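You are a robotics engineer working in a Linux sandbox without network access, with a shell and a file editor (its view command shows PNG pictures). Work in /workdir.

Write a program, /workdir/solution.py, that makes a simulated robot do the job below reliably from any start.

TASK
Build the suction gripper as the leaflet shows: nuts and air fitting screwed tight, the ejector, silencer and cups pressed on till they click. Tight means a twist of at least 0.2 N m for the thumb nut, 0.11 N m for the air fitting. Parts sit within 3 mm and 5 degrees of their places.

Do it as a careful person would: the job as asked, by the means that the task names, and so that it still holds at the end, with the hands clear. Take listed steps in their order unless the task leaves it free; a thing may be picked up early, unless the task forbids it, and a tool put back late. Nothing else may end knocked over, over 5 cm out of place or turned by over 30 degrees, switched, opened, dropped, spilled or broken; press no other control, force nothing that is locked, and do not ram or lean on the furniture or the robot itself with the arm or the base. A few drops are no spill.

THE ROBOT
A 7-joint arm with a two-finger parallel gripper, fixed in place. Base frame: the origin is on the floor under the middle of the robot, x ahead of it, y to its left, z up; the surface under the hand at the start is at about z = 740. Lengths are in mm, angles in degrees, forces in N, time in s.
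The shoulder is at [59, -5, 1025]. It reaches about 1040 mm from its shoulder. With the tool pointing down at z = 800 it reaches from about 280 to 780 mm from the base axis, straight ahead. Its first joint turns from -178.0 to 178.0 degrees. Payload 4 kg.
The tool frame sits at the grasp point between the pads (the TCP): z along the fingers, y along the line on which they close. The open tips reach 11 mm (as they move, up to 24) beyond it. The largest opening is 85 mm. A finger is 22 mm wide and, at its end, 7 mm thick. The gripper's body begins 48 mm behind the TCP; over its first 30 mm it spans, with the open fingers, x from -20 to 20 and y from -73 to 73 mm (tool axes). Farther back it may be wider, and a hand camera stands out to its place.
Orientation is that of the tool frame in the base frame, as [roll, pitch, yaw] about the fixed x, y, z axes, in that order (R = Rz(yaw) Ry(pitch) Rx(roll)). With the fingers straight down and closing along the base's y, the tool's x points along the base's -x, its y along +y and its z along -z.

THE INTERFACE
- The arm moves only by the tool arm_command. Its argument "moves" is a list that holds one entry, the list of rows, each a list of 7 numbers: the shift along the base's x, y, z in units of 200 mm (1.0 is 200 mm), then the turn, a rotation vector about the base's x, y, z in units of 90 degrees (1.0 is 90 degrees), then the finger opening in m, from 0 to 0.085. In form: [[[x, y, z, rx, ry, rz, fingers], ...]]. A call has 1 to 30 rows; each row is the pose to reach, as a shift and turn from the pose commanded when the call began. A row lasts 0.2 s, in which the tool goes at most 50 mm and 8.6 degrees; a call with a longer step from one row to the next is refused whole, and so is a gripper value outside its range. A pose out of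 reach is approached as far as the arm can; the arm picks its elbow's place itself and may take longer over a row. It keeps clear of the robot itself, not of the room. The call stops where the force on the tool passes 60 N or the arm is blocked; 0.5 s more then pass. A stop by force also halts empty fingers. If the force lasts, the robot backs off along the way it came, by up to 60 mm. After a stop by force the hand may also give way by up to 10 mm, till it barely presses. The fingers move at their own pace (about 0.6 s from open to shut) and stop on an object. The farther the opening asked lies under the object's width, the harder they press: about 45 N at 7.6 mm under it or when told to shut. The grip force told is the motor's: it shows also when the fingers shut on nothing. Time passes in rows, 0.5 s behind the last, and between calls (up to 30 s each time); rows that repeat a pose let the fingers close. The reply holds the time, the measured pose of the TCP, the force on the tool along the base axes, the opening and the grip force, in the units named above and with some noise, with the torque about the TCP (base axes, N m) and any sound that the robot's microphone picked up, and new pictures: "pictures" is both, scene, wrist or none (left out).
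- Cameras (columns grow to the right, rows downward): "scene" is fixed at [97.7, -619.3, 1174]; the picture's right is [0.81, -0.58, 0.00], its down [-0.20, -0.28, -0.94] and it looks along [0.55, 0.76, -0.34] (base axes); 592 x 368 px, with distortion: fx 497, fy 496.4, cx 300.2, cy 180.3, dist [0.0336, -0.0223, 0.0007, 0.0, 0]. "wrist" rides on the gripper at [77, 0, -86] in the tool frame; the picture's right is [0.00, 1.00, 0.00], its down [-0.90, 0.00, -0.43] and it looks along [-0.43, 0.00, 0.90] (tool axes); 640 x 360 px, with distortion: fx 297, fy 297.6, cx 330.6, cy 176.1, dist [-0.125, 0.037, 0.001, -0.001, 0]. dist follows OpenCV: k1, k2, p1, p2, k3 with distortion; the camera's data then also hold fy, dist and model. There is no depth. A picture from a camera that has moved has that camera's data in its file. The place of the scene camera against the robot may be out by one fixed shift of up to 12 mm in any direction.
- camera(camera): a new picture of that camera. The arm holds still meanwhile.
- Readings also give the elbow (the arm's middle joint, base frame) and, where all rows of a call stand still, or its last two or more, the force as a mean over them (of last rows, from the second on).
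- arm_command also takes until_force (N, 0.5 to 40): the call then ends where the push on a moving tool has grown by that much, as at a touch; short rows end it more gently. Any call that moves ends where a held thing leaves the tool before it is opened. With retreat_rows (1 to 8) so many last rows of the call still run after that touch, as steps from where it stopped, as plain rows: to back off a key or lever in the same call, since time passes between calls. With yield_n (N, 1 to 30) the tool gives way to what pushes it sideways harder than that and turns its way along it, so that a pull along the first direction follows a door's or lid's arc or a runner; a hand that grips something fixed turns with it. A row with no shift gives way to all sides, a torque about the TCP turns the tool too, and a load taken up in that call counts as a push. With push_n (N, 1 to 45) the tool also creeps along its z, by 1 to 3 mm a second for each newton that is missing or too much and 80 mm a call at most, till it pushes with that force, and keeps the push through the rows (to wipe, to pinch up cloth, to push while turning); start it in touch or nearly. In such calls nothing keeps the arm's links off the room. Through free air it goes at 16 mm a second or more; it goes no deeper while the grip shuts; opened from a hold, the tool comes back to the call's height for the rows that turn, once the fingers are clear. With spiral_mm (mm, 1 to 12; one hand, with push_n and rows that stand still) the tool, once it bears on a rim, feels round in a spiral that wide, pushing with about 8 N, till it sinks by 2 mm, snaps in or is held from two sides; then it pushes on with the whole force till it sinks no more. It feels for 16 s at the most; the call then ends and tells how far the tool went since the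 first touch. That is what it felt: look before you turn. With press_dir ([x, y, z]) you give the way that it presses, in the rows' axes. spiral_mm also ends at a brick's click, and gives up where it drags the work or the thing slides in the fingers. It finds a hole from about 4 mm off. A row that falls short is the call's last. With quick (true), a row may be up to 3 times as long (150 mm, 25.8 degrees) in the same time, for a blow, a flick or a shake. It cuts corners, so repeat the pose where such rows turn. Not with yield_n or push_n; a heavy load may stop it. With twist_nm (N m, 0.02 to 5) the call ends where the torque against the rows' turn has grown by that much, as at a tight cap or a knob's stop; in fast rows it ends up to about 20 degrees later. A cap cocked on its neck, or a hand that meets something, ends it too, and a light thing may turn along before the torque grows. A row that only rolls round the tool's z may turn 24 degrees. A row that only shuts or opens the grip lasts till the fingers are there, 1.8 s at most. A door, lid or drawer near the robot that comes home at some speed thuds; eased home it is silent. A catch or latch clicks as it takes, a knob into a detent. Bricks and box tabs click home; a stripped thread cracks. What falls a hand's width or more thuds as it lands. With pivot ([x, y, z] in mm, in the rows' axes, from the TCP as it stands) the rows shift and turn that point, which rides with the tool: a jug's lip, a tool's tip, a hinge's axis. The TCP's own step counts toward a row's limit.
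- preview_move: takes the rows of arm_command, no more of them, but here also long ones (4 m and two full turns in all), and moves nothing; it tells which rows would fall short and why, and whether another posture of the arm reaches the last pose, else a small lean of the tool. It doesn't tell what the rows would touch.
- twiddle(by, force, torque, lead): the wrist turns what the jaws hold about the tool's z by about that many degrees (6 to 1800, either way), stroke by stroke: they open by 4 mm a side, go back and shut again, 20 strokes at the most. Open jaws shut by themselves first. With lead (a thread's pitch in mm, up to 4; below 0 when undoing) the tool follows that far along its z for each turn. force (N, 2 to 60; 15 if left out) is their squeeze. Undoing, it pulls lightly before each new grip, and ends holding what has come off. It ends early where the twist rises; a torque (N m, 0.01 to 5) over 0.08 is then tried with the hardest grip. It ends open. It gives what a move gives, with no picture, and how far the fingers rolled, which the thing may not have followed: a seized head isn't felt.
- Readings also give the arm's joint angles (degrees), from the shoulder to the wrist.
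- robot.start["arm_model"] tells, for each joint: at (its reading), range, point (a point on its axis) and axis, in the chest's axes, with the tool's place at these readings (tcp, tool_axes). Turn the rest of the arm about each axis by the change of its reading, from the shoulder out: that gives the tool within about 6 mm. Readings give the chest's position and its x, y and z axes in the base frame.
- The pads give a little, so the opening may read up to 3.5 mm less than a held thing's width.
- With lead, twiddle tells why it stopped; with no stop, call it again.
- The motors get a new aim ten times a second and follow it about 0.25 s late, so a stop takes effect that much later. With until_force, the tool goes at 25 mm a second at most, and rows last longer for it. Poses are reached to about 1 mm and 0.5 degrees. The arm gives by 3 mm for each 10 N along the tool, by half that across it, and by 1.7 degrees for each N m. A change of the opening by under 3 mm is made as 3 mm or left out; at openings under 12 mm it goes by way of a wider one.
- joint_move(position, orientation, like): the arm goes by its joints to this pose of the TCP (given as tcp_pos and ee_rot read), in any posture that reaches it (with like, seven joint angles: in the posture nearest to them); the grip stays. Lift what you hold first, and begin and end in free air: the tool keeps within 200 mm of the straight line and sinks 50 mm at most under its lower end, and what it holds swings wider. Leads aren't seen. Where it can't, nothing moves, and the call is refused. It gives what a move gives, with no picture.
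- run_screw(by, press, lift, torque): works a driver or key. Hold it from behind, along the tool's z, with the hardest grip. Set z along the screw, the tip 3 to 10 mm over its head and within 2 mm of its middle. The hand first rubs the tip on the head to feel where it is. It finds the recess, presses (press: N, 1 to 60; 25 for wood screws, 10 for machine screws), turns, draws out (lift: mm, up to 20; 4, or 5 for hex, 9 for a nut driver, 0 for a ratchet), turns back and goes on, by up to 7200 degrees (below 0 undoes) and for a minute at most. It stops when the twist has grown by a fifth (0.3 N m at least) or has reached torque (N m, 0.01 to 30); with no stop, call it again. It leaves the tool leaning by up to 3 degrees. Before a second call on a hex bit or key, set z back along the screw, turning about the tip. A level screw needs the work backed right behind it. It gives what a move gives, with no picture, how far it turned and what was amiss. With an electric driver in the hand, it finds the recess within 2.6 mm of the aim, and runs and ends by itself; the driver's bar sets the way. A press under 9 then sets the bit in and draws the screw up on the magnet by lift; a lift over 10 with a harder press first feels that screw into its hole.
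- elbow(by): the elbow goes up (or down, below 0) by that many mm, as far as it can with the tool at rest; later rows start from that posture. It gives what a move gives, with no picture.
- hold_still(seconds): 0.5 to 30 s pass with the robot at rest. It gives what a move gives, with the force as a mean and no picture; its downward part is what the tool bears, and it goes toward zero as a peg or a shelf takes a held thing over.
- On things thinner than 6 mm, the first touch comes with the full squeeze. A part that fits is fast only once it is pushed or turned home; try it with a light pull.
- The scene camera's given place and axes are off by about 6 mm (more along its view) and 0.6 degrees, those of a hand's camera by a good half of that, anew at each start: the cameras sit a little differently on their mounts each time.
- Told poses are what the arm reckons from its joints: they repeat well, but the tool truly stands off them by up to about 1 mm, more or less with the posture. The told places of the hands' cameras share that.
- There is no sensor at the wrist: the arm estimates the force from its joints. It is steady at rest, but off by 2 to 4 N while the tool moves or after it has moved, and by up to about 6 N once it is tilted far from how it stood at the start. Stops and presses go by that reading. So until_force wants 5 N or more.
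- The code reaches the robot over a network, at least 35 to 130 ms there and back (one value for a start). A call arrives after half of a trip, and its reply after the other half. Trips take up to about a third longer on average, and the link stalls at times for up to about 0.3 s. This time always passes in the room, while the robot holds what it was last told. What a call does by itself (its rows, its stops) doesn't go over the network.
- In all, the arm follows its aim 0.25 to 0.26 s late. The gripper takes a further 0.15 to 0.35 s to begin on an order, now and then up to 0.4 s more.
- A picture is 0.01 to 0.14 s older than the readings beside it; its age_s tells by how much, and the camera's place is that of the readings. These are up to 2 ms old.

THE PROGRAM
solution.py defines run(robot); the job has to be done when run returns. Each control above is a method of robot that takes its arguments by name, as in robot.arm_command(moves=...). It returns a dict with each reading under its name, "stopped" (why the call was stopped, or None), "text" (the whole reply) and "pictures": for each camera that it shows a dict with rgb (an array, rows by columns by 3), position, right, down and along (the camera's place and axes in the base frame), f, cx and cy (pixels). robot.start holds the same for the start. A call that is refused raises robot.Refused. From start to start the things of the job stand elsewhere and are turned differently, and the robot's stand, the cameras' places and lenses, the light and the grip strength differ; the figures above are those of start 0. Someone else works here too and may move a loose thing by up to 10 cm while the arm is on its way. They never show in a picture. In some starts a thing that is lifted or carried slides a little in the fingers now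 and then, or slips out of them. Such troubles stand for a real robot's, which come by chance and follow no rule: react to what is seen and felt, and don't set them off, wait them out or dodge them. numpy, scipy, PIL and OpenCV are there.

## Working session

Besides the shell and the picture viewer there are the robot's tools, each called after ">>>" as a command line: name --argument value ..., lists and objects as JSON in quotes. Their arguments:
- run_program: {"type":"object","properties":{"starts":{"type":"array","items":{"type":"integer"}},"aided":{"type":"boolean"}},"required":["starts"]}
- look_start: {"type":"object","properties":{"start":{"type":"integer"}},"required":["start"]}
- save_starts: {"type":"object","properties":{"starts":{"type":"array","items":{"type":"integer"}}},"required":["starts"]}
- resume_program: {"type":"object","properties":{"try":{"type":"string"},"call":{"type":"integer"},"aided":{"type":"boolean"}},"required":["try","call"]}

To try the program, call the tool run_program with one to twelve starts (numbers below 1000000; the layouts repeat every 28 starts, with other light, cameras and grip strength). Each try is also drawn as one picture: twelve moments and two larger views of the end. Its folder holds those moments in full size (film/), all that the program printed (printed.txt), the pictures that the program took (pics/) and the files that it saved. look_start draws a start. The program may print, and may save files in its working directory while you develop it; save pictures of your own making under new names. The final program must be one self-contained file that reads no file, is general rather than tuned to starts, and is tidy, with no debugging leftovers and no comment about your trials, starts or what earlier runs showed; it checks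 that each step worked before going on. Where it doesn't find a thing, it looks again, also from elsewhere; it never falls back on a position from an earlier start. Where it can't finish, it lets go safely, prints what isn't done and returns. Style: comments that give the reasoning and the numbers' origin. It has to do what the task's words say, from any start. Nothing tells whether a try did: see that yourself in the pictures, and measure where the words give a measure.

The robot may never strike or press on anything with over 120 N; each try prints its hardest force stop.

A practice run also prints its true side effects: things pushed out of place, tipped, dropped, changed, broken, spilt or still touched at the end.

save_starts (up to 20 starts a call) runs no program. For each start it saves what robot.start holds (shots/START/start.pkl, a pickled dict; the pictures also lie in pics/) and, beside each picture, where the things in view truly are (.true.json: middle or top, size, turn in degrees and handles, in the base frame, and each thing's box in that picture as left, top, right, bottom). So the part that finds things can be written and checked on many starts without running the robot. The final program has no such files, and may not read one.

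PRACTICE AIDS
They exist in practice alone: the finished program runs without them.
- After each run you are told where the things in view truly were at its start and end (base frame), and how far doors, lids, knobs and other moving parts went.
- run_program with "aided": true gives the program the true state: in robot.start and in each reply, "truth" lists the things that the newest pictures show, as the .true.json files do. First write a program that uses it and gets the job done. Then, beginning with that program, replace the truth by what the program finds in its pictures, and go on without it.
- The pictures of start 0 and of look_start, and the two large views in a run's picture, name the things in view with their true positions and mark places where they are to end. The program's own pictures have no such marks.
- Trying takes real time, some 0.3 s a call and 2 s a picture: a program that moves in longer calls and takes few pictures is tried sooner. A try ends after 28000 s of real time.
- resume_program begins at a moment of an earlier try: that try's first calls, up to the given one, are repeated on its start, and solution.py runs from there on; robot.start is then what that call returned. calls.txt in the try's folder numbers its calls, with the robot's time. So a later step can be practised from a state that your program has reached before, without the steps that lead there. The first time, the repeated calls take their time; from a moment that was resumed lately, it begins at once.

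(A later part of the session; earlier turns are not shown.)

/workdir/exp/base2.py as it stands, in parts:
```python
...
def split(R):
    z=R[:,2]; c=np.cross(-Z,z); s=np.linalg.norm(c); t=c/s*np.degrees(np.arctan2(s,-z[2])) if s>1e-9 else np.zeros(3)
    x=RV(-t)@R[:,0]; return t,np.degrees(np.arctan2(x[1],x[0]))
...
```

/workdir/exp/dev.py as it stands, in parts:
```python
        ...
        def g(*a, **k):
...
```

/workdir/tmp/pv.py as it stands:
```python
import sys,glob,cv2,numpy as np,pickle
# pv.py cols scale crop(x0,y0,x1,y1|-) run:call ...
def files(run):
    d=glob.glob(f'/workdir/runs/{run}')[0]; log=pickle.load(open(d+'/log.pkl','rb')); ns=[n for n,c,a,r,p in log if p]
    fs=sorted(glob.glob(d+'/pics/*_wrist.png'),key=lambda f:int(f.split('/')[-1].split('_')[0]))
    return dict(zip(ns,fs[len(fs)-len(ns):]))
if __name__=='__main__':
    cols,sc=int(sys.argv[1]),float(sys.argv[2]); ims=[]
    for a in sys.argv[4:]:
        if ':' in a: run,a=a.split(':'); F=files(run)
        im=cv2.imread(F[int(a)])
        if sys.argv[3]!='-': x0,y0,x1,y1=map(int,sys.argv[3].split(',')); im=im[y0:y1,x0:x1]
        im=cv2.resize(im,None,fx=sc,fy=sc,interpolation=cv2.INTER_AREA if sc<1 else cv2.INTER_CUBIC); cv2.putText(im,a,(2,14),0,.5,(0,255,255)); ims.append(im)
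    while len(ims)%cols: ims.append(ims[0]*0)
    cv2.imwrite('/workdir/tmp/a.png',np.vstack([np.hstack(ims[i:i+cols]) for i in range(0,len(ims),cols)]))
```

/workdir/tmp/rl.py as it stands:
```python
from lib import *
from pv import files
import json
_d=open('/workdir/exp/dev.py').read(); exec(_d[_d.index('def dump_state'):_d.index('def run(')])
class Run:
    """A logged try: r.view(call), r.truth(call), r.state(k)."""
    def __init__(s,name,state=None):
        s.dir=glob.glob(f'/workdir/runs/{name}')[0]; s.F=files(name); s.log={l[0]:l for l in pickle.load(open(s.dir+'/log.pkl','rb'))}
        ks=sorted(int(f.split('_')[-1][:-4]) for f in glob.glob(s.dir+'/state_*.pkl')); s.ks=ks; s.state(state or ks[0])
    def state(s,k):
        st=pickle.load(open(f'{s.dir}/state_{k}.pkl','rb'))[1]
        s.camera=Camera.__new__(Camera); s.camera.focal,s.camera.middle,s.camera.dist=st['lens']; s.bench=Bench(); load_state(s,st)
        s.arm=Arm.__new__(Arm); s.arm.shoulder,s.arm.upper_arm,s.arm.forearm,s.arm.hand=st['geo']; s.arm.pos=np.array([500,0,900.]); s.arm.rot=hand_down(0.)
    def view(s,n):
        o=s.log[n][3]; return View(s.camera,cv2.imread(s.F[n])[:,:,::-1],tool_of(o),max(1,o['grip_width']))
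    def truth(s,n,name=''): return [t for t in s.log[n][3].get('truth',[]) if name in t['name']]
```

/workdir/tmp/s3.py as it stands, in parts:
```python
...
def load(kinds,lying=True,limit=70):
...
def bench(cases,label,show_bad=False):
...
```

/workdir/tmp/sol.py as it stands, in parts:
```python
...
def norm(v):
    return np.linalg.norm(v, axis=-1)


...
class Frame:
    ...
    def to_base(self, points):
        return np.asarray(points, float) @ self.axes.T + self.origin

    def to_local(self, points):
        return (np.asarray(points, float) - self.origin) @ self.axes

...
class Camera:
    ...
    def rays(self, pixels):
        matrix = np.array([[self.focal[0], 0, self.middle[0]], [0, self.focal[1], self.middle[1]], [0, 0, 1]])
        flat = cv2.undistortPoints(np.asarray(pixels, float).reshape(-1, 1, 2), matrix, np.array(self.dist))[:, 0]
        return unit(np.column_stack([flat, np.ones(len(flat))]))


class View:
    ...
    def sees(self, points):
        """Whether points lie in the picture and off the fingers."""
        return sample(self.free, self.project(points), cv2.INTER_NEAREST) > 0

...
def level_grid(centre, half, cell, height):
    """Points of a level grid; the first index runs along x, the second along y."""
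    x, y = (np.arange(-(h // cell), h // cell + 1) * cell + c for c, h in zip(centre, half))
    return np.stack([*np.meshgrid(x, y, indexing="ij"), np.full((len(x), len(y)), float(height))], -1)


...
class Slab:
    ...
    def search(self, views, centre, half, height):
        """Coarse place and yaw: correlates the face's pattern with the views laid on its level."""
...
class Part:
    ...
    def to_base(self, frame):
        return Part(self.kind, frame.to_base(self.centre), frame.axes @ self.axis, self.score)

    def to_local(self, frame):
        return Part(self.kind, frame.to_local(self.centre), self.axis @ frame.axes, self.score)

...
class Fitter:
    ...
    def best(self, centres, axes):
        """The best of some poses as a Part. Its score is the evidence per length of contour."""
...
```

```bash
cd /workdir/tmp && cat > leaf2.py <<'E'
import glob,cv2,numpy as np,sys,re
sift=cv2.SIFT_create(3000)
for d in sys.argv[1:]:
    d='/workdir/runs/'+d; F=sorted(glob.glob(d+'/film/*.png')); ga=cv2.imread(F[0],0); ka,da=sift.detectAndCompute(ga,None); out=[]
    for f in F[1:]:
        kb,db=sift.detectAndCompute(cv2.imread(f,0),None)
        M=[m for m,n in cv2.BFMatcher().knnMatch(da,db,k=2) if m.distance<0.7*n.distance]
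        pa=np.array([ka[m.queryIdx].pt for m in M]); pb=np.array([kb[m.trainIdx].pt for m in M]); s=np.linalg.norm(pb-pa,axis=1)
        paper=cv2.blur(ga,(15,15))[pa[:,1].astype(int),pa[:,0].astype(int)]>np.percentile(ga,55)
        out.append(f"{f.split('_')[-1][:-4]}:{np.median(s[paper]):.1f}")
    print(d[14:],*out)
    try:
        t=0
        for l in open(d+'/log.txt'):
            m=re.match(r' *#(\d+) t([\d.]+)',l)
            if m: t=m[2]; n=m[1]
            m=re.search(r'> take <.*c([\d.]+) d',l)
            if m and float(m[1])>16: print('   ',n,t,l.strip())
    except FileNotFoundError: pass
E
python3 leaf2.py 020_start25 021_start137 022_start157 025_start213 027_start277
```

```text
020_start25 51s:0.3 128s:0.3 189s:0.3 269s:0.3 376s:0.3 588s:0.3 809s:0.5 1151s:0.5 1373s:1.6 1607s:1.6 1868s:1.6
    64 206.9 > take <filter [644.2 302.  748.7] ax[-27 -96  11] s0.44> <G2 [644.6 303.4 767.9] lean14 yaw-106 w16/29 c29.9 d1.1>
    76 237.7 > take <filter [629.1 235.4 758.1] ax[-49 -87   7] s0.47> <G2 [634.1 244.4 776.6] lean4 yaw61 w16/29 c28.1 d0.0>
    88 269.1 > take <filter [ 520.2 -196.8  758.6] ax[-87  48   5] s0.36> <G1 [ 531.3 -203.   778.1] lean33 yaw-29 w16/29 c20.1 d4.8>
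    101 301.5 > take <filter [ 520.1 -197.5  757.9] ax[-97  26   2] s0.45> <G1 [ 530.9 -200.4  778.3] lean31 yaw-15 w16/29 c20.1 d5.7>
    200 578.9 > take <stem [739.9 -98.6 749.1] ax[ 23 -96 -16] s0.39> <G2 [ 741.9 -107.1  767.3] lean11 yaw103 w12/19 c58.9 d0.0>
    310 1227.2 > take <air fitting [ 741.  -146.   751.4] ax[-40  91   8] s0.45> <G2 [ 736.  -149.8  769.5] lean40 yaw22 w32/43 c45.1 d0.0>
    352 1424.4 > take <ejector [ 428.8 -264.8  761. ] ax[-92  38   0] s0.54> <G1 [ 413.1 -264.6  782.6] lean25 yaw155 w22/35 c19.8 d0.0>
    388 1520.6 > take <silencer [ 450.9 -146.9  761.9] ax[-91  40  -1] s0.35> <G2 [ 450.8 -146.9  777.9] lean0 yaw-24 w23/36 c24.0 d0.0>
    416 1606.9 > take <silencer [ 520.4 -109.6  762.2] ax[-57 -82  -4] s0.23> <G1 [ 509.2 -125.6  778.3] lean32 yaw-125 w23/36 c17.4 d0.0>
021_start137 48s:0.3 109s:0.3 168s:0.3 242s:0.3 347s:0.3 446s:0.3 619s:0.3 998s:0.3 1325s:1.7 1479s:1.8 1689s:1.8
    64 207.8 > take <filter [644.  302.5 747.9] ax[-30 -95   7] s0.50> <G2 [645.7 308.  768. ] lean6 yaw-108 w15/28 c29.8 d0.0>
    76 241.5 > take <filter [ 502.  -214.6  757.5] ax[27 96  5] s0.56> <G1 [ 505.1 -203.6  777.8] lean27 yaw74 w15/28 c19.7 d4.2>
    266 1076.8 > take <air fitting [ 742.9 -140.   750.7] ax[-50  87   4] s0.52> <G1 [ 742.  -127.8  770.8] lean49 yaw-53 w21/34 c45.5 d0.0>
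    295 1246.7 > take <ejector [ 428.2 -264.6  760.5] ax[-93  38  -3] s0.56> <G1 [ 413.6 -265.1  782.5] lean26 yaw155 w22/35 c21.1 d0.0>
    346 1409.5 > take <silencer [ 451.  -146.8  761.4] ax[-91  42  -2] s0.44> <G2 [ 450.6 -146.6  777.4] lean1 yaw-25 w23/36 c24.0 d0.0>
022_start157 36s:0.3 64s:0.3 147s:0.2 189s:0.3 238s:0.3 307s:0.3 388s:0.3 518s:0.2 913s:0.2 1161s:1.4 1400s:1.5
    65 202.8 > take <filter [686.6 421.8 747.6] ax[100   1   1] s0.55> <G1 [673.1 421.7 768. ] lean40 yaw-179 w15/28 c24.9 d5.7>
    220 1037.6 > take <ejector [697.5 212.4 750.5] ax[ 48 -88   2] s0.55> <G2 [697.1 201.  772.2] lean19 yaw117 w22/35 c39.8 d0.0>
    261 1145.7 > take <silencer [710.5 -39.9 751.5] ax[-96  29   1] s0.45> <G1 [698.1 -30.4 772.4] lean33 yaw167 w23/36 c27.6 d0.0>
025_start213 35s:0.2 113s:0.4 146s:0.3 207s:0.4 260s:0.3 362s:0.3 449s:0.3 786s:0.3 1041s:0.3 1357s:3.2 1463s:3.5
    66 207.1 > take <filter [687.1 422.  748.6] ax[-100   -2    3] s0.54> <G1 [672.9 421.6 767.8] lean48 yaw1 w15/28 c24.6 d5.9>
    240 1093.6 > take <ejector [697.8 212.2 751.1] ax[ 47 -88   2] s0.56> <G2 [697.4 200.9 772.7] lean19 yaw117 w22/35 c39.8 d0.0>
    281 1204.3 > take <silencer [710.6 -40.3 752. ] ax[-96  28   1] s0.50> <G1 [698.2 -30.9 772.9] lean33 yaw168 w23/36 c27.6 d0.0>
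027_start277 36s:0.4 111s:0.4 146s:0.4 190s:0.4 240s:0.4 345s:0.5 434s:0.5 623s:0.4 907s:0.6 1280s:0.6 1462s:0.3
```

```bash
cd /workdir/tmp && cat > tri.py <<'E'
from rl import *
sift=cv2.SIFT_create(1500)
for name in sys.argv[1:]:
    r=Run(name,1); F=r.bench.board.frame; n1=pickle.load(open(r.dir+'/state_1.pkl','rb'))[0]
    V=[r.view(n) for n in r.F if n<=n1]; V=[v for v in V if v.sees(F.to_base([[260,y,60] for y in (-100,0,100)])).any()]
    K=[sift.detectAndCompute(cv2.resize(v.grey.astype('u1'),None,fx=2,fy=2,interpolation=cv2.INTER_CUBIC),None) for v in V]; P=[]
    for i in range(len(V)):
        for j in range(i):
            if norm(V[i].eye.origin-V[j].eye.origin)<80: continue
            M=[m for m,n in cv2.BFMatcher().knnMatch(K[i][1],K[j][1],k=2) if m.distance<0.7*n.distance]
            if not M: continue
            a=V[i].camera.rays(np.array([K[i][0][m.queryIdx].pt for m in M])/2-.5)@V[i].eye.axes.T; b=V[j].camera.rays(np.array([K[j][0][m.trainIdx].pt for m in M])/2-.5)@V[j].eye.axes.T
            for u,w in zip(a,b):
                t=np.linalg.lstsq(np.column_stack([u,-w]),V[j].eye.origin-V[i].eye.origin,rcond=None)[0]; p,q=V[i].eye.origin+t[0]*u,V[j].eye.origin+t[1]*w
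                if norm(p-q)<1.5 and t.min()>80: P.append(F.to_local((p+q)/2)+[0,0,10])
    P=np.array(P); P=P[(P[:,0]>180)&(P[:,0]<420)&(P[:,2]>8)&(P[:,2]<300)&(np.abs(P[:,1])<330)]
    rng=np.random.default_rng(0); best=None; A=np.column_stack([np.ones(len(P)),P[:,1:]])
    for _ in range(500):
        k=rng.choice(len(P),3,False); c=np.linalg.lstsq(A[k],P[k,0],rcond=None)[0]; m=np.abs(A@c-P[:,0])<2
        if best is None or m.sum()>best.sum(): best=m
    c=np.linalg.lstsq(A[best],P[best,0],rcond=None)[0]; C=r.bench.clutter; g=level_grid((0,0),(420,540),3,0)
    y0=np.median(P[best,1]); col=np.argmin(np.abs(g[0,:,1]-y0)); foot=g[(C[:,col]>0)&(g[:,0,0]>165),0,0].min()
    print(name,best.sum(),len(P),'foot %.1f mapped %.1f yaw %.1f lean %.1f'%(c[0]+c[1]*y0,foot,np.degrees(np.arctan(c[1])),np.degrees(np.arctan(c[2]))),'y',P[best,1].min().round(),P[best,1].max().round(),'z',P[best,2].max().round())
E
python3 tri.py 029_start288 020_start25 021_start137 022_start157 025_start213 026_start208 026_start226 026_start245
```

```text
029_start288 205 288 foot 229.4 mapped 234.0 yaw 10.2 lean 30.0 y -158.0 246.0 z 111.0
020_start25 192 205 foot 203.1 mapped 207.0 yaw 3.2 lean 29.4 y -108.0 224.0 z 86.0
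021_start137 205 235 foot 202.9 mapped 207.0 yaw 3.3 lean 29.5 y -109.0 244.0 z 87.0
022_start157 62 82 foot 213.7 mapped 219.0 yaw 1.9 lean 28.4 y -146.0 200.0 z 73.0
025_start213 200 215 foot 212.4 mapped 219.0 yaw 1.5 lean 29.6 y -202.0 196.0 z 73.0
026_start208 187 224 foot 224.0 mapped 228.0 yaw -10.0 lean 29.6 y -223.0 181.0 z 92.0
026_start226 75 83 foot 233.4 mapped 240.0 yaw 7.0 lean 30.1 y -136.0 75.0 z 52.0
026_start245 193 204 foot 197.6 mapped 201.0 yaw -3.5 lean 29.8 y -156.0 219.0 z 91.0
```

```bash
cd /workdir/tmp && grep -E "^ *#(39[3-9]|42[3-6]|43[4-6]) " ../runs/030_start288/log.txt | cut -c1-120; python3 - <<'E'
import pickle
log=pickle.load(open('/workdir/runs/030_start288/log.pkl','rb')); print([n for n,c,a,r,p in log if p])
E
python3 pv.py 3 0.7 - 030_start288:394 395 396 397 398 399 424 425 426 434 435 436
```

```text
   #393 t1484.4 arm_c 11  [653.4 567.3 930.5] F [-3.  -2.4  1.3] w85.2 g0.1  PIC  
  #394 t1520.4 arm_c 27  [837.8 -93.3 818.2] F [-1.4  0.1  0.1] w85.2 g0.0  PIC  
  #395 t1523.5 arm_c 11  [ 912.   -28.9 1053.5] F [-2.5 -2.3  0.9] w85.2 g0.0  PIC  
  #396 t1526.6 arm_c 11  [818.3  90.6 934.6] F [-2.6 -1.2 -0.1] w85.2 g0.0  PIC  
  #397 t1530.0 arm_c 11  [ 800.8 -156.5  976. ] F [-2.8 -1.   0.7] w85.2 g0.1  PIC  
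  #398 t1532.7 arm_c 9  [ 911.7  -28.8 1060.4] F [-2.3 -2.2  1. ] w85.2 g0.0  PIC  
  #399 t1535.6 arm_c 11  [810.6 107.4 976.1] F [-1.8 -2.1  0. ] w85.2 g0.0  PIC  
   #423 t1627.2 arm_c 11  [653.2 567.  930.7] F [-2.9 -1.2  1.5] w85.2 g0.1  PIC  
  #424 t1663.1 arm_c 27  [839.4 -93.7 817.9] F [-2.3 -1.2 -0.2] w85.2 g0.0  PIC  
  #425 t1666.2 arm_c 11  [ 913.8  -28.7 1053.1] F [-2.5 -1.3  1.2] w85.2 g0.0  PIC  
  #426 t1669.2 arm_c 11  [816.7  97.4 951.6] F [-2.6 -1.   0.1] w85.2 g0.1  PIC  
  #434 t1688.8 arm_c 16  [838.3 -93.  818.1] F [-2.3 -1.4 -0.1] w85.2 g0.0  PIC  
  #435 t1691.8 arm_c 11  [ 912.6  -28.7 1053.2] F [-2.7 -2.1  0.9] w85.2 g0.0  PIC  
  #436 t1694.7 arm_c 11  [815.9  97.8 951.3] F [-2.2 -1.3  0.4] w85.2 g0.1  PIC  
[370, 371, 372, 373, 374, 375, 376, 377, 378, 379, 380, 381, 382, 383, 384, 385, 386, 387, 388, 389, 390, 391, 392, 393, 394, 395, 396, 397, 398, 399, 400, 401, 402, 403, 404, 405, 406, 407, 408, 409, 410, 411, 412, 413, 414, 415, 416, 417, 418, 419, 420, 421, 422, 423, 424, 425, 426, 434, 435, 436, 446, 447, 448, 460, 461, 462, 469, 477]
```

View /workdir/tmp/a.png

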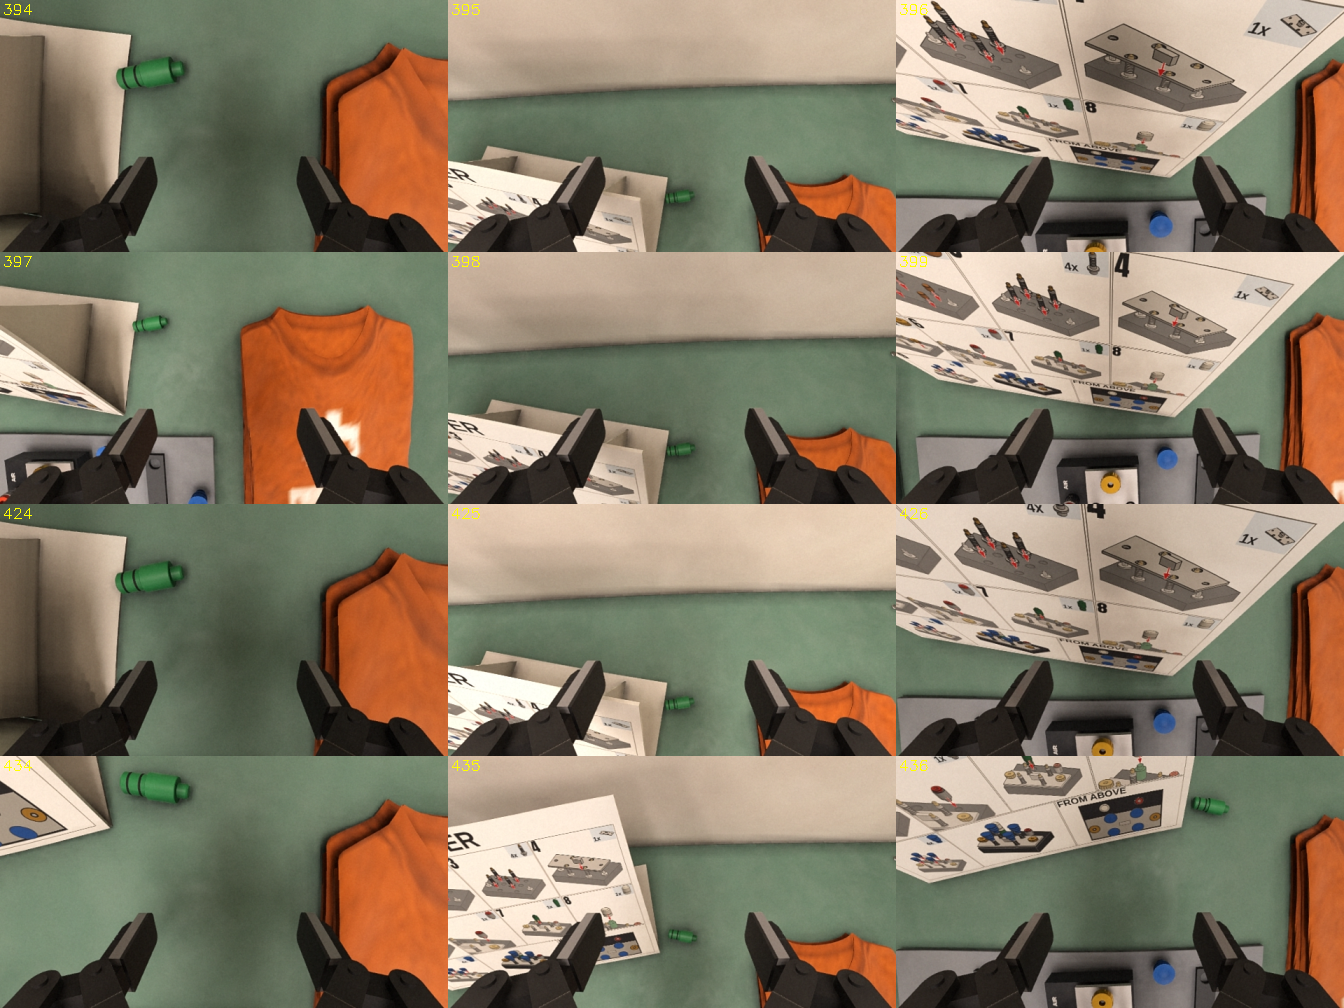

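```bash
cd /workdir && ls && wc -l src/*.py && diff -r tmp/src_028 src
```

```text
__pycache__
build.sh
dev.sh
exp
pics
runs
shots
solution.py
src
start0
tmp
   122 src/10_geometry.py
   196 src/20_hand.py
   126 src/30_view.py
   169 src/40_slab.py
   280 src/50_part.py
   213 src/60_bench.py
   238 src/65_plan.py
   183 src/70_eyes.py
   179 src/80_fetch.py
   342 src/90_build.py
  2048 total
diff -r tmp/src_028/60_bench.py src/60_bench.py
49c49
<         self.clutter = None
---
>         self.clutter, self.bare = None, False       # maps of the bench round the board
98,99c98,100
<         """Whatever is neither board nor bare bench in every view is some larger thing: the bin,
<         the cloth, the leaflet. Its height is a guess that rises inwards like the leaflet's slope."""
---
>         """Whatever no view so far has shown as board or bare bench is some larger thing: the bin, the
>         cloth, the leaflet. Its height is a guess that rises inwards. The leaflet, behind the board, slopes
>         back by 1 in 2 to a height of 270 mm, and is that high right up to its sides."""
102,103c103,104
<         bare = np.any([view.at(cv2.blur(view.colour("bench"), (3, 3)), places) > 0.55 for view in views], 0)
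<         bare = cv2.morphologyEx(bare.astype(np.uint8), cv2.MORPH_OPEN, disc(1))
---
>         self.bare |= np.any([view.at(cv2.blur(view.colour("bench"), (3, 3)), places) > 0.55 for view in views], 0)
>         bare = cv2.morphologyEx(self.bare.astype(np.uint8), cv2.MORPH_OPEN, disc(1))
110c111,113
<         self.clutter = np.where(taken, np.minimum(70 + 1.2 * inside, 190), 0).astype(np.float32)
---
>         behind = taken * (grid[..., 0] > self.board.half[0]) * (np.abs(grid[..., 1]) < self.board.half[1])
>         leaflet = behind * np.minimum(2 * 3 * np.cumsum(behind, 0), 270)
>         self.clutter = np.maximum(taken * np.minimum(70 + 1.2 * inside, 190), leaflet).astype(np.float32)
diff -r tmp/src_028/70_eyes.py src/70_eyes.py
9,10c9,11
< # Surveys to try in turn for a part that is missing: (spread, twist).
< SEARCHES = [(1.0, 0), (1.35, 0), (1.15, 30), (0.8, -30)]
---
> # Surveys to try in turn for a part that is missing: (spread, twist, shift to the back, distance).
> # The two from higher up take in all of the bench that the hand reaches.
> SEARCHES = [(1.0, 0), (1.35, 0), (1.15, 30), (1.35, 0, 110, 380), (1.0, 0, 170, 380), (0.8, -30)]
97c98
<     def survey(self, spread=1.0, twist=0.0):
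---
>     def survey(self, spread=1.0, twist=0.0, back=0.0, distance=270):
99,100c100,101
<         board = self.bench.board
<         return [self.look(board.at((spread * x, spread * y * way)), (0, -30, 270), lean, board.frame.yaw + twist)
---
>         board, yaw = self.bench.board, self.bench.board.frame.yaw + twist
>         return [self.look(board.at((spread * x + back, spread * y * way)), (0, -30, distance), lean, yaw)
diff -r tmp/src_028/80_fetch.py src/80_fetch.py
25c25
<         bench = self.bench
---
>         bench, views = self.bench, []
36,37c36,39
<             if search:
<                 bench.find_parts(self.survey(*search), bench.board.frame.origin, 600)
---
>             if search:                       # the survey before may hold the second view of a part
>                 views = views[-12:] + self.survey(*search)
>                 bench.map_clutter(views)
>                 bench.find_parts(views, bench.board.frame.origin, 600)
```

```bash
cd /workdir && cat src/60_bench.py
```

```text
# ---------------------------------------------------------------- the leaflet

class Seat:
    """Where a part goes on the manifold. `mouth` and `home` are the heights of the part's lower end
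    over the manifold's top where it meets its seat and where it ends. `entry` is the range of depths
    under the mouth at which it stops in a light touch once it has found the seat; on the rim it stops
    higher. A thread is its pitch and the torque at which the task calls it tight. A part that does not
    bottom in that range is let go there, and drops home."""

    def __init__(self, kind, place, mouth, home, entry, thread=None, clicks=False, bottoms=True):
        self.kind, self.place, self.mouth, self.home = kind, place, mouth, home
        self.entry, self.thread, self.clicks, self.bottoms = entry, thread, clicks, bottoms

    def part(self, manifold):
        return Part(self.kind, manifold.at(self.place, self.home + self.kind.length / 2), UP)


# The leaflet's order; the plate goes on before the nuts.
SEATS = [*(Seat(FILTER, place, 0, -24, (3.6, 5), bottoms=False) for place in BORES),
         *(Seat(STEM, place, 0, -9.5, (7, 12)) for place in BORES),
         *(Seat(NUT, place, 19, 10, (0.6, 4), thread=(1.25, 0.2)) for place in STUDS),
         Seat(FITTING, AIR_PORT, 0, -5, (0.6, 5), thread=(1.0, 0.11)),
         Seat(EJECTOR, VAC_PORT, 0, -22, (5.5, 20), clicks=True),
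         Seat(SILENCER, VAC_PORT, 33, 24, (5.5, 11), clicks=True),
         *(Seat(CUP, place, 48, 39, (5.5, 12), clicks=True) for place in BORES)]


# ---------------------------------------------------------------- what is on the bench

def lying_flat(doubt):
    """The doubt about a slab that can only slide and turn on its base."""
    return doubt, doubt, 0.01, 0.01, 0.01, doubt


def under_plate(plate):
    """The manifold's frame from that of the plate on it."""
    return Frame(plate.to_base(-np.array(PLATE_HOME)), plate.axes)


class Bench:
    """All that the pictures have told about the things on the bench."""

    def __init__(self):
        self.board, self.manifold, self.plate = new_board(), new_manifold(), new_plate()
        self.loose, self.fitted = [], []
        self.mounted, self.clamped = [], False      # the seats that are filled; whether the plate is on
        self.clutter, self.bare = None, False       # maps of the bench round the board

    @property
    def level(self):
        return self.board.frame.origin[2] - 10

    def plate_home(self):
        return Frame(self.manifold.frame.to_base(PLATE_HOME), self.manifold.frame.axes)

    def follow_manifold(self):
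        """The manifold is loose, and what is fitted to it goes along."""
        self.fitted = [seat.part(self.manifold) for seat in self.mounted]
        if self.clamped:
            self.plate.frame = self.plate_home()

    def find_manifold(self, views, covers=(), least=0.55):
        """Follows small shifts of the manifold. Returns whether it was seen: a true fit has some
        70 % of the contour on edges, a false one 30 %."""
        manifold, before = self.manifold, self.manifold.frame
        covers = [*covers, *(part.surface(4) for part in self.fitted)]
        share, doubt, reaches = 0, 3, (5, 2.5, 1.2)
        if self.clamped:     # the plate hides much of the manifold, so it leads; it has 0.5 mm of play
            share = self.plate.fit(views, lying_flat(doubt), reaches, covers)
            manifold.frame, doubt, reaches = under_plate(self.plate.frame), 0.5, (1.5, 1.2)
        share = max(share, manifold.fit(views, lying_flat(doubt), reaches, covers + self.plate.bodies()))
        if share < least:
            manifold.frame = before
        self.follow_manifold()
        return share >= least

    def search_manifold(self, views):
        """Finds the manifold after a larger move; under the plate, by that."""
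        manifold, before = self.manifold, self.manifold.frame
        if self.clamped:
            self.plate.locate(views, before.origin, (260, 260), before.origin[2:] + 10, lying_flat(7))
            manifold.best_fit(map(under_plate, self.plate.frame.both_ways()), views, lying_flat(1), self.plate.bodies())
        else:
            manifold.locate(views, before.origin, (260, 260), before.origin[2:], lying_flat(7))
        self.follow_manifold()
        if self.find_manifold(views):
            return True
        manifold.frame = before
        self.follow_manifold()
        return False

    def over_manifold(self, point):
        return (np.abs(self.manifold.frame.to_local(point)[:2]) < self.manifold.half).all()

    def map_clutter(self, views):
        """Whatever no view so far has shown as board or bare bench is some larger thing: the bin, the
        cloth, the leaflet. Its height is a guess that rises inwards. The leaflet, behind the board, slopes
        back by 1 in 2 to a height of 270 mm, and is that high right up to its sides."""
        grid = level_grid((0, 0), (420, 540), 3, -10)
        places = self.board.frame.to_base(grid)
        self.bare |= np.any([view.at(cv2.blur(view.colour("bench"), (3, 3)), places) > 0.55 for view in views], 0)
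        bare = cv2.morphologyEx(self.bare.astype(np.uint8), cv2.MORPH_OPEN, disc(1))
        _, patches, sizes, _ = cv2.connectedComponentsWithStats(bare)
        bare = (patches > 0) & (sizes[patches, cv2.CC_STAT_AREA] > 300)  # not the green in drawings
        front = grid[:, 0, 0][np.argmax(bare.sum(1) > 100)]              # the bench ends here
        taken = ~bare & (grid[..., 0] > front + 6) & (np.abs(grid[..., :2]) > self.board.half + 6).any(-1)
        taken = cv2.morphologyEx(taken.astype(np.uint8), cv2.MORPH_OPEN, disc(6))   # drops the small parts
        inside = 3 * cv2.distanceTransform(taken, cv2.DIST_L2, 3)
        behind = taken * (grid[..., 0] > self.board.half[0]) * (np.abs(grid[..., 1]) < self.board.half[1])
        leaflet = behind * np.minimum(2 * 3 * np.cumsum(behind, 0), 270)
        self.clutter = np.maximum(taken * np.minimum(70 + 1.2 * inside, 190), leaflet).astype(np.float32)

    def clutter_at(self, points):
        """How high the larger things may stand over the bench at these places."""
        cells = self.board.frame.to_local(points)[..., 1::-1] / 3 + np.array(self.clutter.shape[::-1]) // 2
        return sample(self.clutter, cells, cv2.INTER_NEAREST)

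    def find_parts(self, views, centre, radius, sure=0):
        """Updates the loose parts within a circle, and returns all that the views show there. Only
        within `sure` mm of its centre are they good enough to tell that a part has gone."""
        def off(point):
            return norm((point - centre)[:2])

        found = []
        for kind in KINDS:
            tried, fits = [], []
            for spot in colour_spots(kind, views, self.level + 2, self.level + 100):
                if (off(spot) > radius + 30 or any(norm(spot - other) < kind.spot + 4 for other in tried)
                        or self.clutter_at(spot) > 95 or any(part.distance(spot) < 3 for part in self.fitted + found)):
                    continue
                tried.append(spot)
                near = [view for view in views if view.sees(spot)]
                near.sort(key=lambda view: norm(view.eye.origin - spot))
                fits.append(Fitter(kind, near[:4], self.ground(spot)).from_spot(spot))
            for part in sorted(fits, key=lambda part: -part.score):
                overlaps = any(min(other.distance(part.centre), part.distance(other.centre)) < 3
                               for other in self.fitted + found)
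                # What seems to lie well inside a larger thing is the cloth or a drawing on the leaflet.
                if part.plausible and not overlaps and self.clutter_at(part.centre) < 85:
                    found.append(part)
        found = [part for part in found if off(part.centre) < radius]
        known = [part for part in self.loose if off(part.centre) >= sure
                 and all(norm(part.centre - other.centre) > 12 for other in found)]
        for part in known:                   # one that was missed is doubtful, but still an obstacle
            part.score *= 0.5 if off(part.centre) < radius else 1
        # The kit has no spares, so any more than the open seats take are illusions or have gone. But as
        # a new find at the pictures' rim may be the illusion, it does not push a well-seen part off the map.
        ranked = sorted(found + known, key=lambda part: -part.score - 0.15 * (part in found))
        self.loose = []
        for kind in filter(self.lacking, KINDS):
            for rank, part in enumerate(part for part in ranked if part.kind is kind):
                if rank < self.lacking(kind) or (part.score > 0.24 and (part in known or off(part.centre) < sure)):
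                    self.loose.append(part)
        return found

    def lacking(self, kind):
        """How many parts of a kind are still to be fitted."""
        return sum(seat.kind is kind and seat not in self.mounted for seat in SEATS)

    def loose_parts(self, kind):
        return [part for part in self.loose if part.kind is kind]

    def may_roll_off(self):
        """The parts that lie in front of the board with one end up on its edge. That end can creep off
        in time, and the part then rolls as far as the bench's end."""
        return [part for part in self.loose if 0.1 < abs(part.axis[2]) < 0.5
                and self.board.frame.to_local(part.centre)[0] < -self.board.half[0]]

    def ground(self, place):
        """What a loose part may rest on near a place."""
        return Relief(self, place, (80, 80), 1, self.fitted)


class Relief:
    """A height map of a piece of the bench."""

    def __init__(self, bench, centre, half, cell, parts, slabs=None, clutter=False):
        grid = level_grid(centre[:2], half, cell, bench.level)
        self.corner, self.cell, self.grid = grid[0, 0, :2], cell, grid
        self.heights = (bench.level + (bench.clutter_at(grid) if clutter else 0 * grid[..., 2])).astype(np.float32)
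        for slab in (bench.board, bench.manifold, bench.plate) if slabs is None else slabs:
            up = slab.frame.axes[:, 2]
            for box in slab.boxes:
                top = grid + UP * ((box[5] - (grid - slab.frame.origin) @ up) / up[2])[..., None]
                local = slab.frame.to_local(top)[..., :2]
                covered = ((local > box[[0, 2]]) & (local < box[[1, 3]])).all(-1)
                self.heights[covered] = np.maximum(self.heights, top[..., 2])[covered]
        for part in parts:
            points = part.surface(1.0)
            points = points[(np.abs(points[:, :2] - centre[:2]) < half).all(1)]
            layer = np.zeros_like(self.heights)
            np.maximum.at(layer, self.cells(points), points[:, 2])
            if len(points):
                layer = cv2.morphologyEx(layer, cv2.MORPH_CLOSE, disc(part.kind.radius // cell + 1))   # fills its top
                self.heights = np.maximum(self.heights, layer)
        self.widened = {}

    def cells(self, points):
        return tuple(np.clip(((points[..., k] - self.corner[k]) / self.cell + 0.5).astype(np.int32), 0, size - 1)
                     for k, size in enumerate(self.heights.shape))

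    def with_margin(self, margin):
        """The map with everything widened by a margin, or narrowed by one below 0."""
        if margin not in self.widened:
            change = cv2.dilate if margin > 0 else cv2.erode
            self.widened[margin] = change(self.heights, disc(abs(margin) / self.cell))
        return self.widened[margin]

    def rise(self, points, margin):
        """How far each set of points has to go up to be above the map."""
        return np.max(self.with_margin(margin)[self.cells(points)] - points[..., 2], -1)
```

```bash
cd /workdir && cat src/65_plan.py
```

```text
# ---------------------------------------------------------------- choosing grasps

# What a grasp is for: to fit the part, to stand it up on the board, or to lay it there so that
# the next grasp can stand it up.
FIT, STAND, LAY = 0, 1, 2

# Grasps are ranked by a cost in which one more setting down and taking up counts 12. A tight spot,
# a poor hold or a joint near its end each add a share of that.


class Grasp:
    """A pose of the hand, with the width of what it takes and the opening it comes with."""

    def __init__(self, pos, rot, width, opening, cost, purpose=FIT, drop=0.0):
        self.pos, self.rot, self.width, self.opening = pos, rot, width, opening
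        self.cost, self.purpose, self.drop = cost, purpose, drop


def ways_in(rot):
    """The steepest direction along which open fingers slide past what is between them."""
    return unit(UP - rot[..., 2:, 1] * rot[..., 1])


def doubt_of(points):
    """The clearance that points of the hand keep from the ground: the hand's shape is known
    best at the tips."""
    return np.interp(points[:, 2], [-50, 5], [5, 1.2])


class Room:
    """Rates poses of the hand near a place by the room round it and by the arm's reach."""

    # Cost by the margin (mm) that is kept from the sides of known things, and from the larger
    # things' guessed shape, which the hand may feel its way into if there is no other way.
    # That shape is mapped at its foot, and the bin's rim stands out 12 mm farther. So a hand that
    # is `wary`, after a grasp has failed, pays five times as much for coming near it.
    KNOWN = {0: 7, 1.5: 4, 3: 2, 6: 0.7, 12: 0}
    GUESSED = {-30: 16, -16: 11, -6: 6, 3: 2, 12: 0.5, 24: 0}

    def __init__(self, arm, bench, centre, half=(260, 260), cell=1.0, leave_out=(), wary=False):
        self.arm, self.wary = arm, wary
        parts = [part for part in bench.loose + bench.fitted if part not in leave_out]
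        slabs = [slab for slab in (bench.board, bench.manifold, bench.plate) if slab not in leave_out]
        self.known = Relief(bench, centre, half, cell, parts, slabs)
        self.guessed = Relief(bench, centre, np.add(half, 100), 3, [], [], clutter=True)

    def is_clear(self, points):
        """Whether the hand may go to these points without feeling its way."""
        return self.known.rise(points, 3) < 0 and self.guessed.rise(points, 24) < 0

    def reach_cost(self, pos, rot):
        stretch, _, roll = self.arm.posture(pos, rot)
        cost = 3 * ramp(stretch, 0.92, 0.98) + 3 * ramp(stretch, 0.42, STRETCH[0]) + 2 * ramp(np.abs(roll), 110, 158)
        return np.where(self.arm.reaches(pos, rot) & self.arm.reaches(pos + 30 * ways_in(rot), rot), cost, np.inf)

    def room_cost(self, pos, rot, points):
        """For poses of a hand that has these points, on the last 20 mm of its way in."""
        cost = np.zeros(len(pos))
        tips = np.flatnonzero(points[:, 2] > points[:, 2].max() - 5)
        for first in range(0, len(pos), 200000 // len(points)):
            batch = slice(first, first + 200000 // len(points))
            placed = pos[batch, None] + points @ rot[batch].transpose(0, 2, 1) - doubt_of(points)[:, None] * UP
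            placed = np.hstack([placed] + [placed[:, tips] + back * ways_in(rot[batch])[:, None] for back in (8, 20)])
            for relief, prices, worst, weight in ((self.known, self.KNOWN, np.inf, 1),
                                                  (self.guessed, self.GUESSED, 25, 5 if self.wary else 1)):
                cells, price = relief.cells(placed), np.full(len(placed), worst, float)
                for margin in prices:
                    price[(relief.with_margin(margin)[cells] < placed[..., 2]).all(1)] = prices[margin]
                cost[batch] += weight * price
        return cost

    def cost(self, pos, rot, width, opening):
        """The whole cost of poses at which the fingers move between two openings."""
        cost = self.reach_cost(pos, rot)
        fine = np.isfinite(cost)
        shut = hand_points(width)
        cost[fine] += self.room_cost(pos[fine], rot[fine], np.vstack([hand_points(opening), shut[shut[:, 2] > 10]]))
        return cost


@cache
def holds_for(kind):
    """Ways in which a part can sit between the pads, its axis slanting in their plane: the axis
    and the middle in tool axes, the width, the cost, the purpose and the drop at letting go."""
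    places = np.linspace(-1, 1, 31) * min(30, kind.length + 1)
    slant, x, z = map(np.ravel, np.meshgrid(np.arange(-180, 180, 10), places, places))
    axes = np.column_stack([np.sin(np.radians(slant)), 0 * x, -np.cos(np.radians(slant))])
    heights = np.arange(0.25, kind.length, 0.5)
    radii = kind.radius_at(heights)
    line = np.column_stack([x, z])[:, None] + (heights - kind.length / 2)[:, None] * axes[:, None, ::2]

    def off_pad(points):                     # z counts from the pad's tip
        return np.maximum(np.abs(points[..., 0]) - 11, points[..., 1])

    outside, across = off_pad(line), axes[:, None, 2::-2] * [1, -1]
    # A slanting pad may meet a flange beside the axis, too.
    radius = np.max([radii * np.sqrt(1 - share ** 2) * (off_pad(line + share * radii[:, None] * across) < 1.5)
                     for share in (-0.7, -0.4, 0, 0.4, 0.7)], (0, 2))
    touching = (outside < -1) & (radii > radius[:, None] - kind.give)
    contact = 0.5 * touching.sum(1)
    good = contact >= 4
    axes, radius, contact, touching = axes[good], radius[good], contact[good], touching[good]
    widths = 2 * np.round(radius * 2) / 2
    centres = np.column_stack([x[good], 0 * radius, z[good] + tip_reach(widths)])
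    off_middle = np.abs(np.sum(touching * (heights - kind.length / 2), 1) / touching.sum(1))
    deepest = -np.min(np.where(touching, outside[good], 0), 1)
    cost = 5 * ramp(contact, 13, 4) + 0.06 * off_middle + 2 * ramp(deepest, 6, 1)
    # How far the hand would reach below the part when that stands on the board, or lies on it.
    sides = np.cross(axes, [0, 1, 0]) * -np.sign(axes[:, :1] + 1e-9)
    ups = axes * np.where(kind.either_end & (axes[:, 2:] > 0), -1, 1)
    below = np.zeros((2, len(axes)))
    for width in np.unique(widths):
        corners = np.vstack([box_corners(box) for box in hand_boxes(width)])
        for row, (up, depth) in enumerate(((ups, kind.length / 2), (sides, kind.radius))):
            lowest = np.min(up @ corners.T - 1.5 * doubt_of(corners), 1) - np.sum(up * centres, 1)
            below[row, widths == width] = np.maximum(-lowest - depth, 0)[widths == width]
    stands = below[0] <= kind.may_drop
    drops = np.where(stands, below[0], below[1])
    cost += np.where(stands, 12 + 4 * ramp(ups[:, 2], -0.7, 0), 24) + 0.4 * drops
    good = stands | (below[1] <= 3)
    return [column[good] for column in (axes, centres, widths, cost, np.where(stands, STAND, LAY), drops)]


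def turns_that_align(tool_axes, axis, closing):
    """Orientations of the tool that bring axes in its xz plane onto `axis`, its y onto `closing`."""
    y = np.broadcast_to([0.0, 1.0, 0.0], tool_axes.shape)
    there = np.stack(np.broadcast_arrays(axis, closing, np.cross(axis, closing)), -1)
    return there @ np.stack([tool_axes, y, np.cross(tool_axes, y)], -2)


def cost_of_repeating(pos, rot, failed):
    """Keeps poses of the hand away from the grasps that have failed."""
    return sum(10 * ((angle(rot[..., 2], grasp.rot[:, 2]) < 12) & (np.abs(rot[..., 1] @ grasp.rot[:, 1]) > 0.95)
                     & (norm(pos - grasp.pos) < 25)) for grasp in failed)


def grasp_by_ends(room, part, failed):
    """For a part that lies close along a wall; it serves only to lay the part elsewhere."""
    if abs(part.axis[2]) > 0.72:
        return None
    width, sags = part.kind.length, abs(part.axis[2]) < 0.2      # a stem sags by 9 degrees to its tip
    side, skew, lean, x, depth = map(np.ravel, np.meshgrid((-1, 1), (-14, -7, 0, 7, 14), np.arange(-60, 61, 10),
                                                           (-7, -3.5, 0, 3.5, 7), (2, 4, 5.5, 7)))
    closing = side[:, None] * (yawed(skew) @ unit(part.axis * [1, 1, not sags]))
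    along = np.einsum("nij,nj->ni", turn(lean[:, None] * closing), -unit(UP - closing[:, 2:] * closing))
    rot = np.stack([np.cross(closing, along), closing, along], -1)
    pos = part.centre - np.einsum("nij,nj->ni", rot, np.column_stack([x, 0 * x, tip_reach(width) - depth]))
    ends = (part.at(np.array([0, width])) - pos[:, None]) @ rot
    cover = np.minimum(11 - np.abs(ends[..., 0]), tip_reach(width) - ends[..., 2]).min(1)   # of the ends' middles
    pos, rot, cost = (column[cover > 0] for column in (pos, rot, 40 + 0.03 * np.abs(lean) + 0.2 * np.abs(skew) - cover))
    cost += cost_of_repeating(pos, rot, failed) + room.cost(pos, rot, width, width + 11)
    k = cost.argmin()
    return Grasp(pos[k], rot[k], width, width + 11, cost[k], LAY) if np.isfinite(cost[k]) else None


def plan_grasp(room, part, failed, lean=0.0):
    """The cheapest grasp of a loose part. One that stands is taken for fitting by a hand with that lean."""
    kind = part.kind
    axes, centres, widths, costs, purposes, drops = holds_for(kind)
    if part.stands:
        for rank, height in enumerate(kind.grips):
            width = 2 * kind.radius_at(np.arange(height, kind.length, 0.25)).max()
            axis = hand_down(0.0, lean)[2]
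            centre = tip_reach(width) * UP + (kind.length / 2 - height - 11 * abs(axis[0])) * axis
            axes, centres = np.vstack([axes, axis]), np.vstack([centres, centre])
            widths, costs = np.append(widths, width), np.append(costs, 0.7 * rank)
            purposes, drops = np.append(purposes, FIT), np.append(drops, 0)
    # Each hold is tried all round the part's axis, where the fingers close within 46 degrees of level
    # and point at least 27 degrees down.
    level = unit(np.cross(part.axis, UP + 1e-6))
    closings = heading(np.arange(0, 360, 15)) @ np.array([level, np.cross(part.axis, level), UP])
    closings = closings[np.abs(closings[:, 2]) < 0.72]
    slants, slant_of = np.unique(np.round(axes, 6), axis=0, return_inverse=True)
    turns = turns_that_align(slants[:, None], part.axis, closings)
    holds, ways = np.nonzero(turns[slant_of.ravel(), :, 2, 2] < -0.45)
    rot = turns[slant_of.ravel()[holds], ways]
    pos = part.centre - np.einsum("nij,nj->ni", rot, centres[holds])
    base = costs[holds] + 3 * np.abs(rot[:, 2, 1]) + 1.5 * (1 - rot[:, 2, 2] ** 2)
    base += cost_of_repeating(pos, rot, failed)
    best, reach = grasp_by_ends(room, part, failed), room.reach_cost(pos, rot)
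    for width in np.unique(widths):
        for gap, price in ((13, 0), (7, 2)):
            # The tips alone sort out most; of each orientation the best three are then rated in full.
            picks = np.flatnonzero((widths[holds] == width) & (base + reach + price < (best.cost if best else np.inf)))
            pads = [*hand_boxes(width + gap)[[0, 6]], *hand_boxes(width)[[0, 6]]]
            tips = np.vstack([box_corners(pad)[1::2] for pad in pads])
            rough = base[picks] + room.room_cost(pos[picks], rot[picks], tips)
            family = (slant_of.ravel()[holds[picks]] * 24 + ways[picks])[np.isfinite(rough)]
            picks, rough = picks[np.isfinite(rough)], rough[np.isfinite(rough)]
            order = np.lexsort((rough, family))
            picks = picks[order[np.arange(len(order)) - np.searchsorted(family[order], family[order]) < 3]]
            total = base[picks] + price + room.cost(pos[picks], rot[picks], width, width + gap)
            if len(picks) and total.min() < (best.cost if best else np.inf):
                k = picks[total.argmin()]
                best = Grasp(pos[k], rot[k], width, width + gap, total.min(), purposes[holds[k]], drops[holds[k]])
    return best


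def cost_of_raising(room, kind, centres, axes):
    """How hard it is to take parts that lie level so that they can be stood up: the hand has to
    come over their upper ends, at about 50 degrees to their axes."""
    choices = []
    for side in (-1, 1):
        rot = turns_that_align(turn([0, -50 * side, 0]) @ -UP, axes, side * np.cross(axes, UP))
        choices.append(room.cost(centres + 5 * UP - 22 * rot[..., 2], rot, 2 * kind.radius, 2 * kind.radius + 13))
    return np.min(choices, 0)


def plan_put_down(arm, bench, held, grasp):
    """The hand's pose that stands or lays a held part on a free spot of the board."""
    board = bench.board.frame
    room = Room(arm, bench, board.origin, (380, 520), 2.0)
    flat = np.abs(room.known.heights - board.origin[2]) < 1.5
    space = 2 * cv2.distanceTransform(flat.astype(np.uint8), cv2.DIST_L2, 5)[::9, ::9].ravel()
    spots = room.known.grid[::9, ::9].reshape(-1, 3) + 10 * UP
    reach = norm((spots - arm.shoulder)[:, :2])
    # A good spot has room for the next grasp, is near, and lies where an upright hand reaches with ease.
    price = (8 * ramp(space, 65, 15) + 0.005 * norm(spots - arm.pos)
             + 5 * ramp(reach, 620, 700) + 3 * ramp(reach, 420, 320) + 99 * (space < held.kind.radius + 5))
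    best = np.argsort(price)[:60]
    closings, opening = heading(np.arange(0, 360, 15)), max(2 * held.kind.radius, grasp.width) + 12
    if grasp.purpose != LAY:
        rot, height = turns_that_align(held.axis, UP, closings), held.kind.length / 2
    elif held.axis[1]:                       # held by its ends
        rot, height = hand_down(bearing(closings)), held.kind.radius
    else:
        axes = np.cross(UP, closings) * np.sign(held.axis[0])
        rot, height = turns_that_align(held.axis, axes, closings), held.kind.radius
    spot, way = np.repeat(best, len(rot)), np.tile(np.arange(len(rot)), len(best))
    pos = spots[spot] + (height + grasp.drop) * UP - rot[way] @ held.centre
    turning = 0.004 * norm(turn_vector(rot @ arm.rot.T))
    total = price[spot] + room.cost(pos, rot[way], grasp.width, opening) + turning[way]
    if grasp.purpose == LAY:
        total += np.minimum(cost_of_raising(room, held.kind, spots[spot] + height * UP, rot[way] @ held.axis), 30)
    k = total.argmin()
    return Grasp(pos[k], rot[way[k]], grasp.width, opening, total[k], grasp.purpose, grasp.drop)
```

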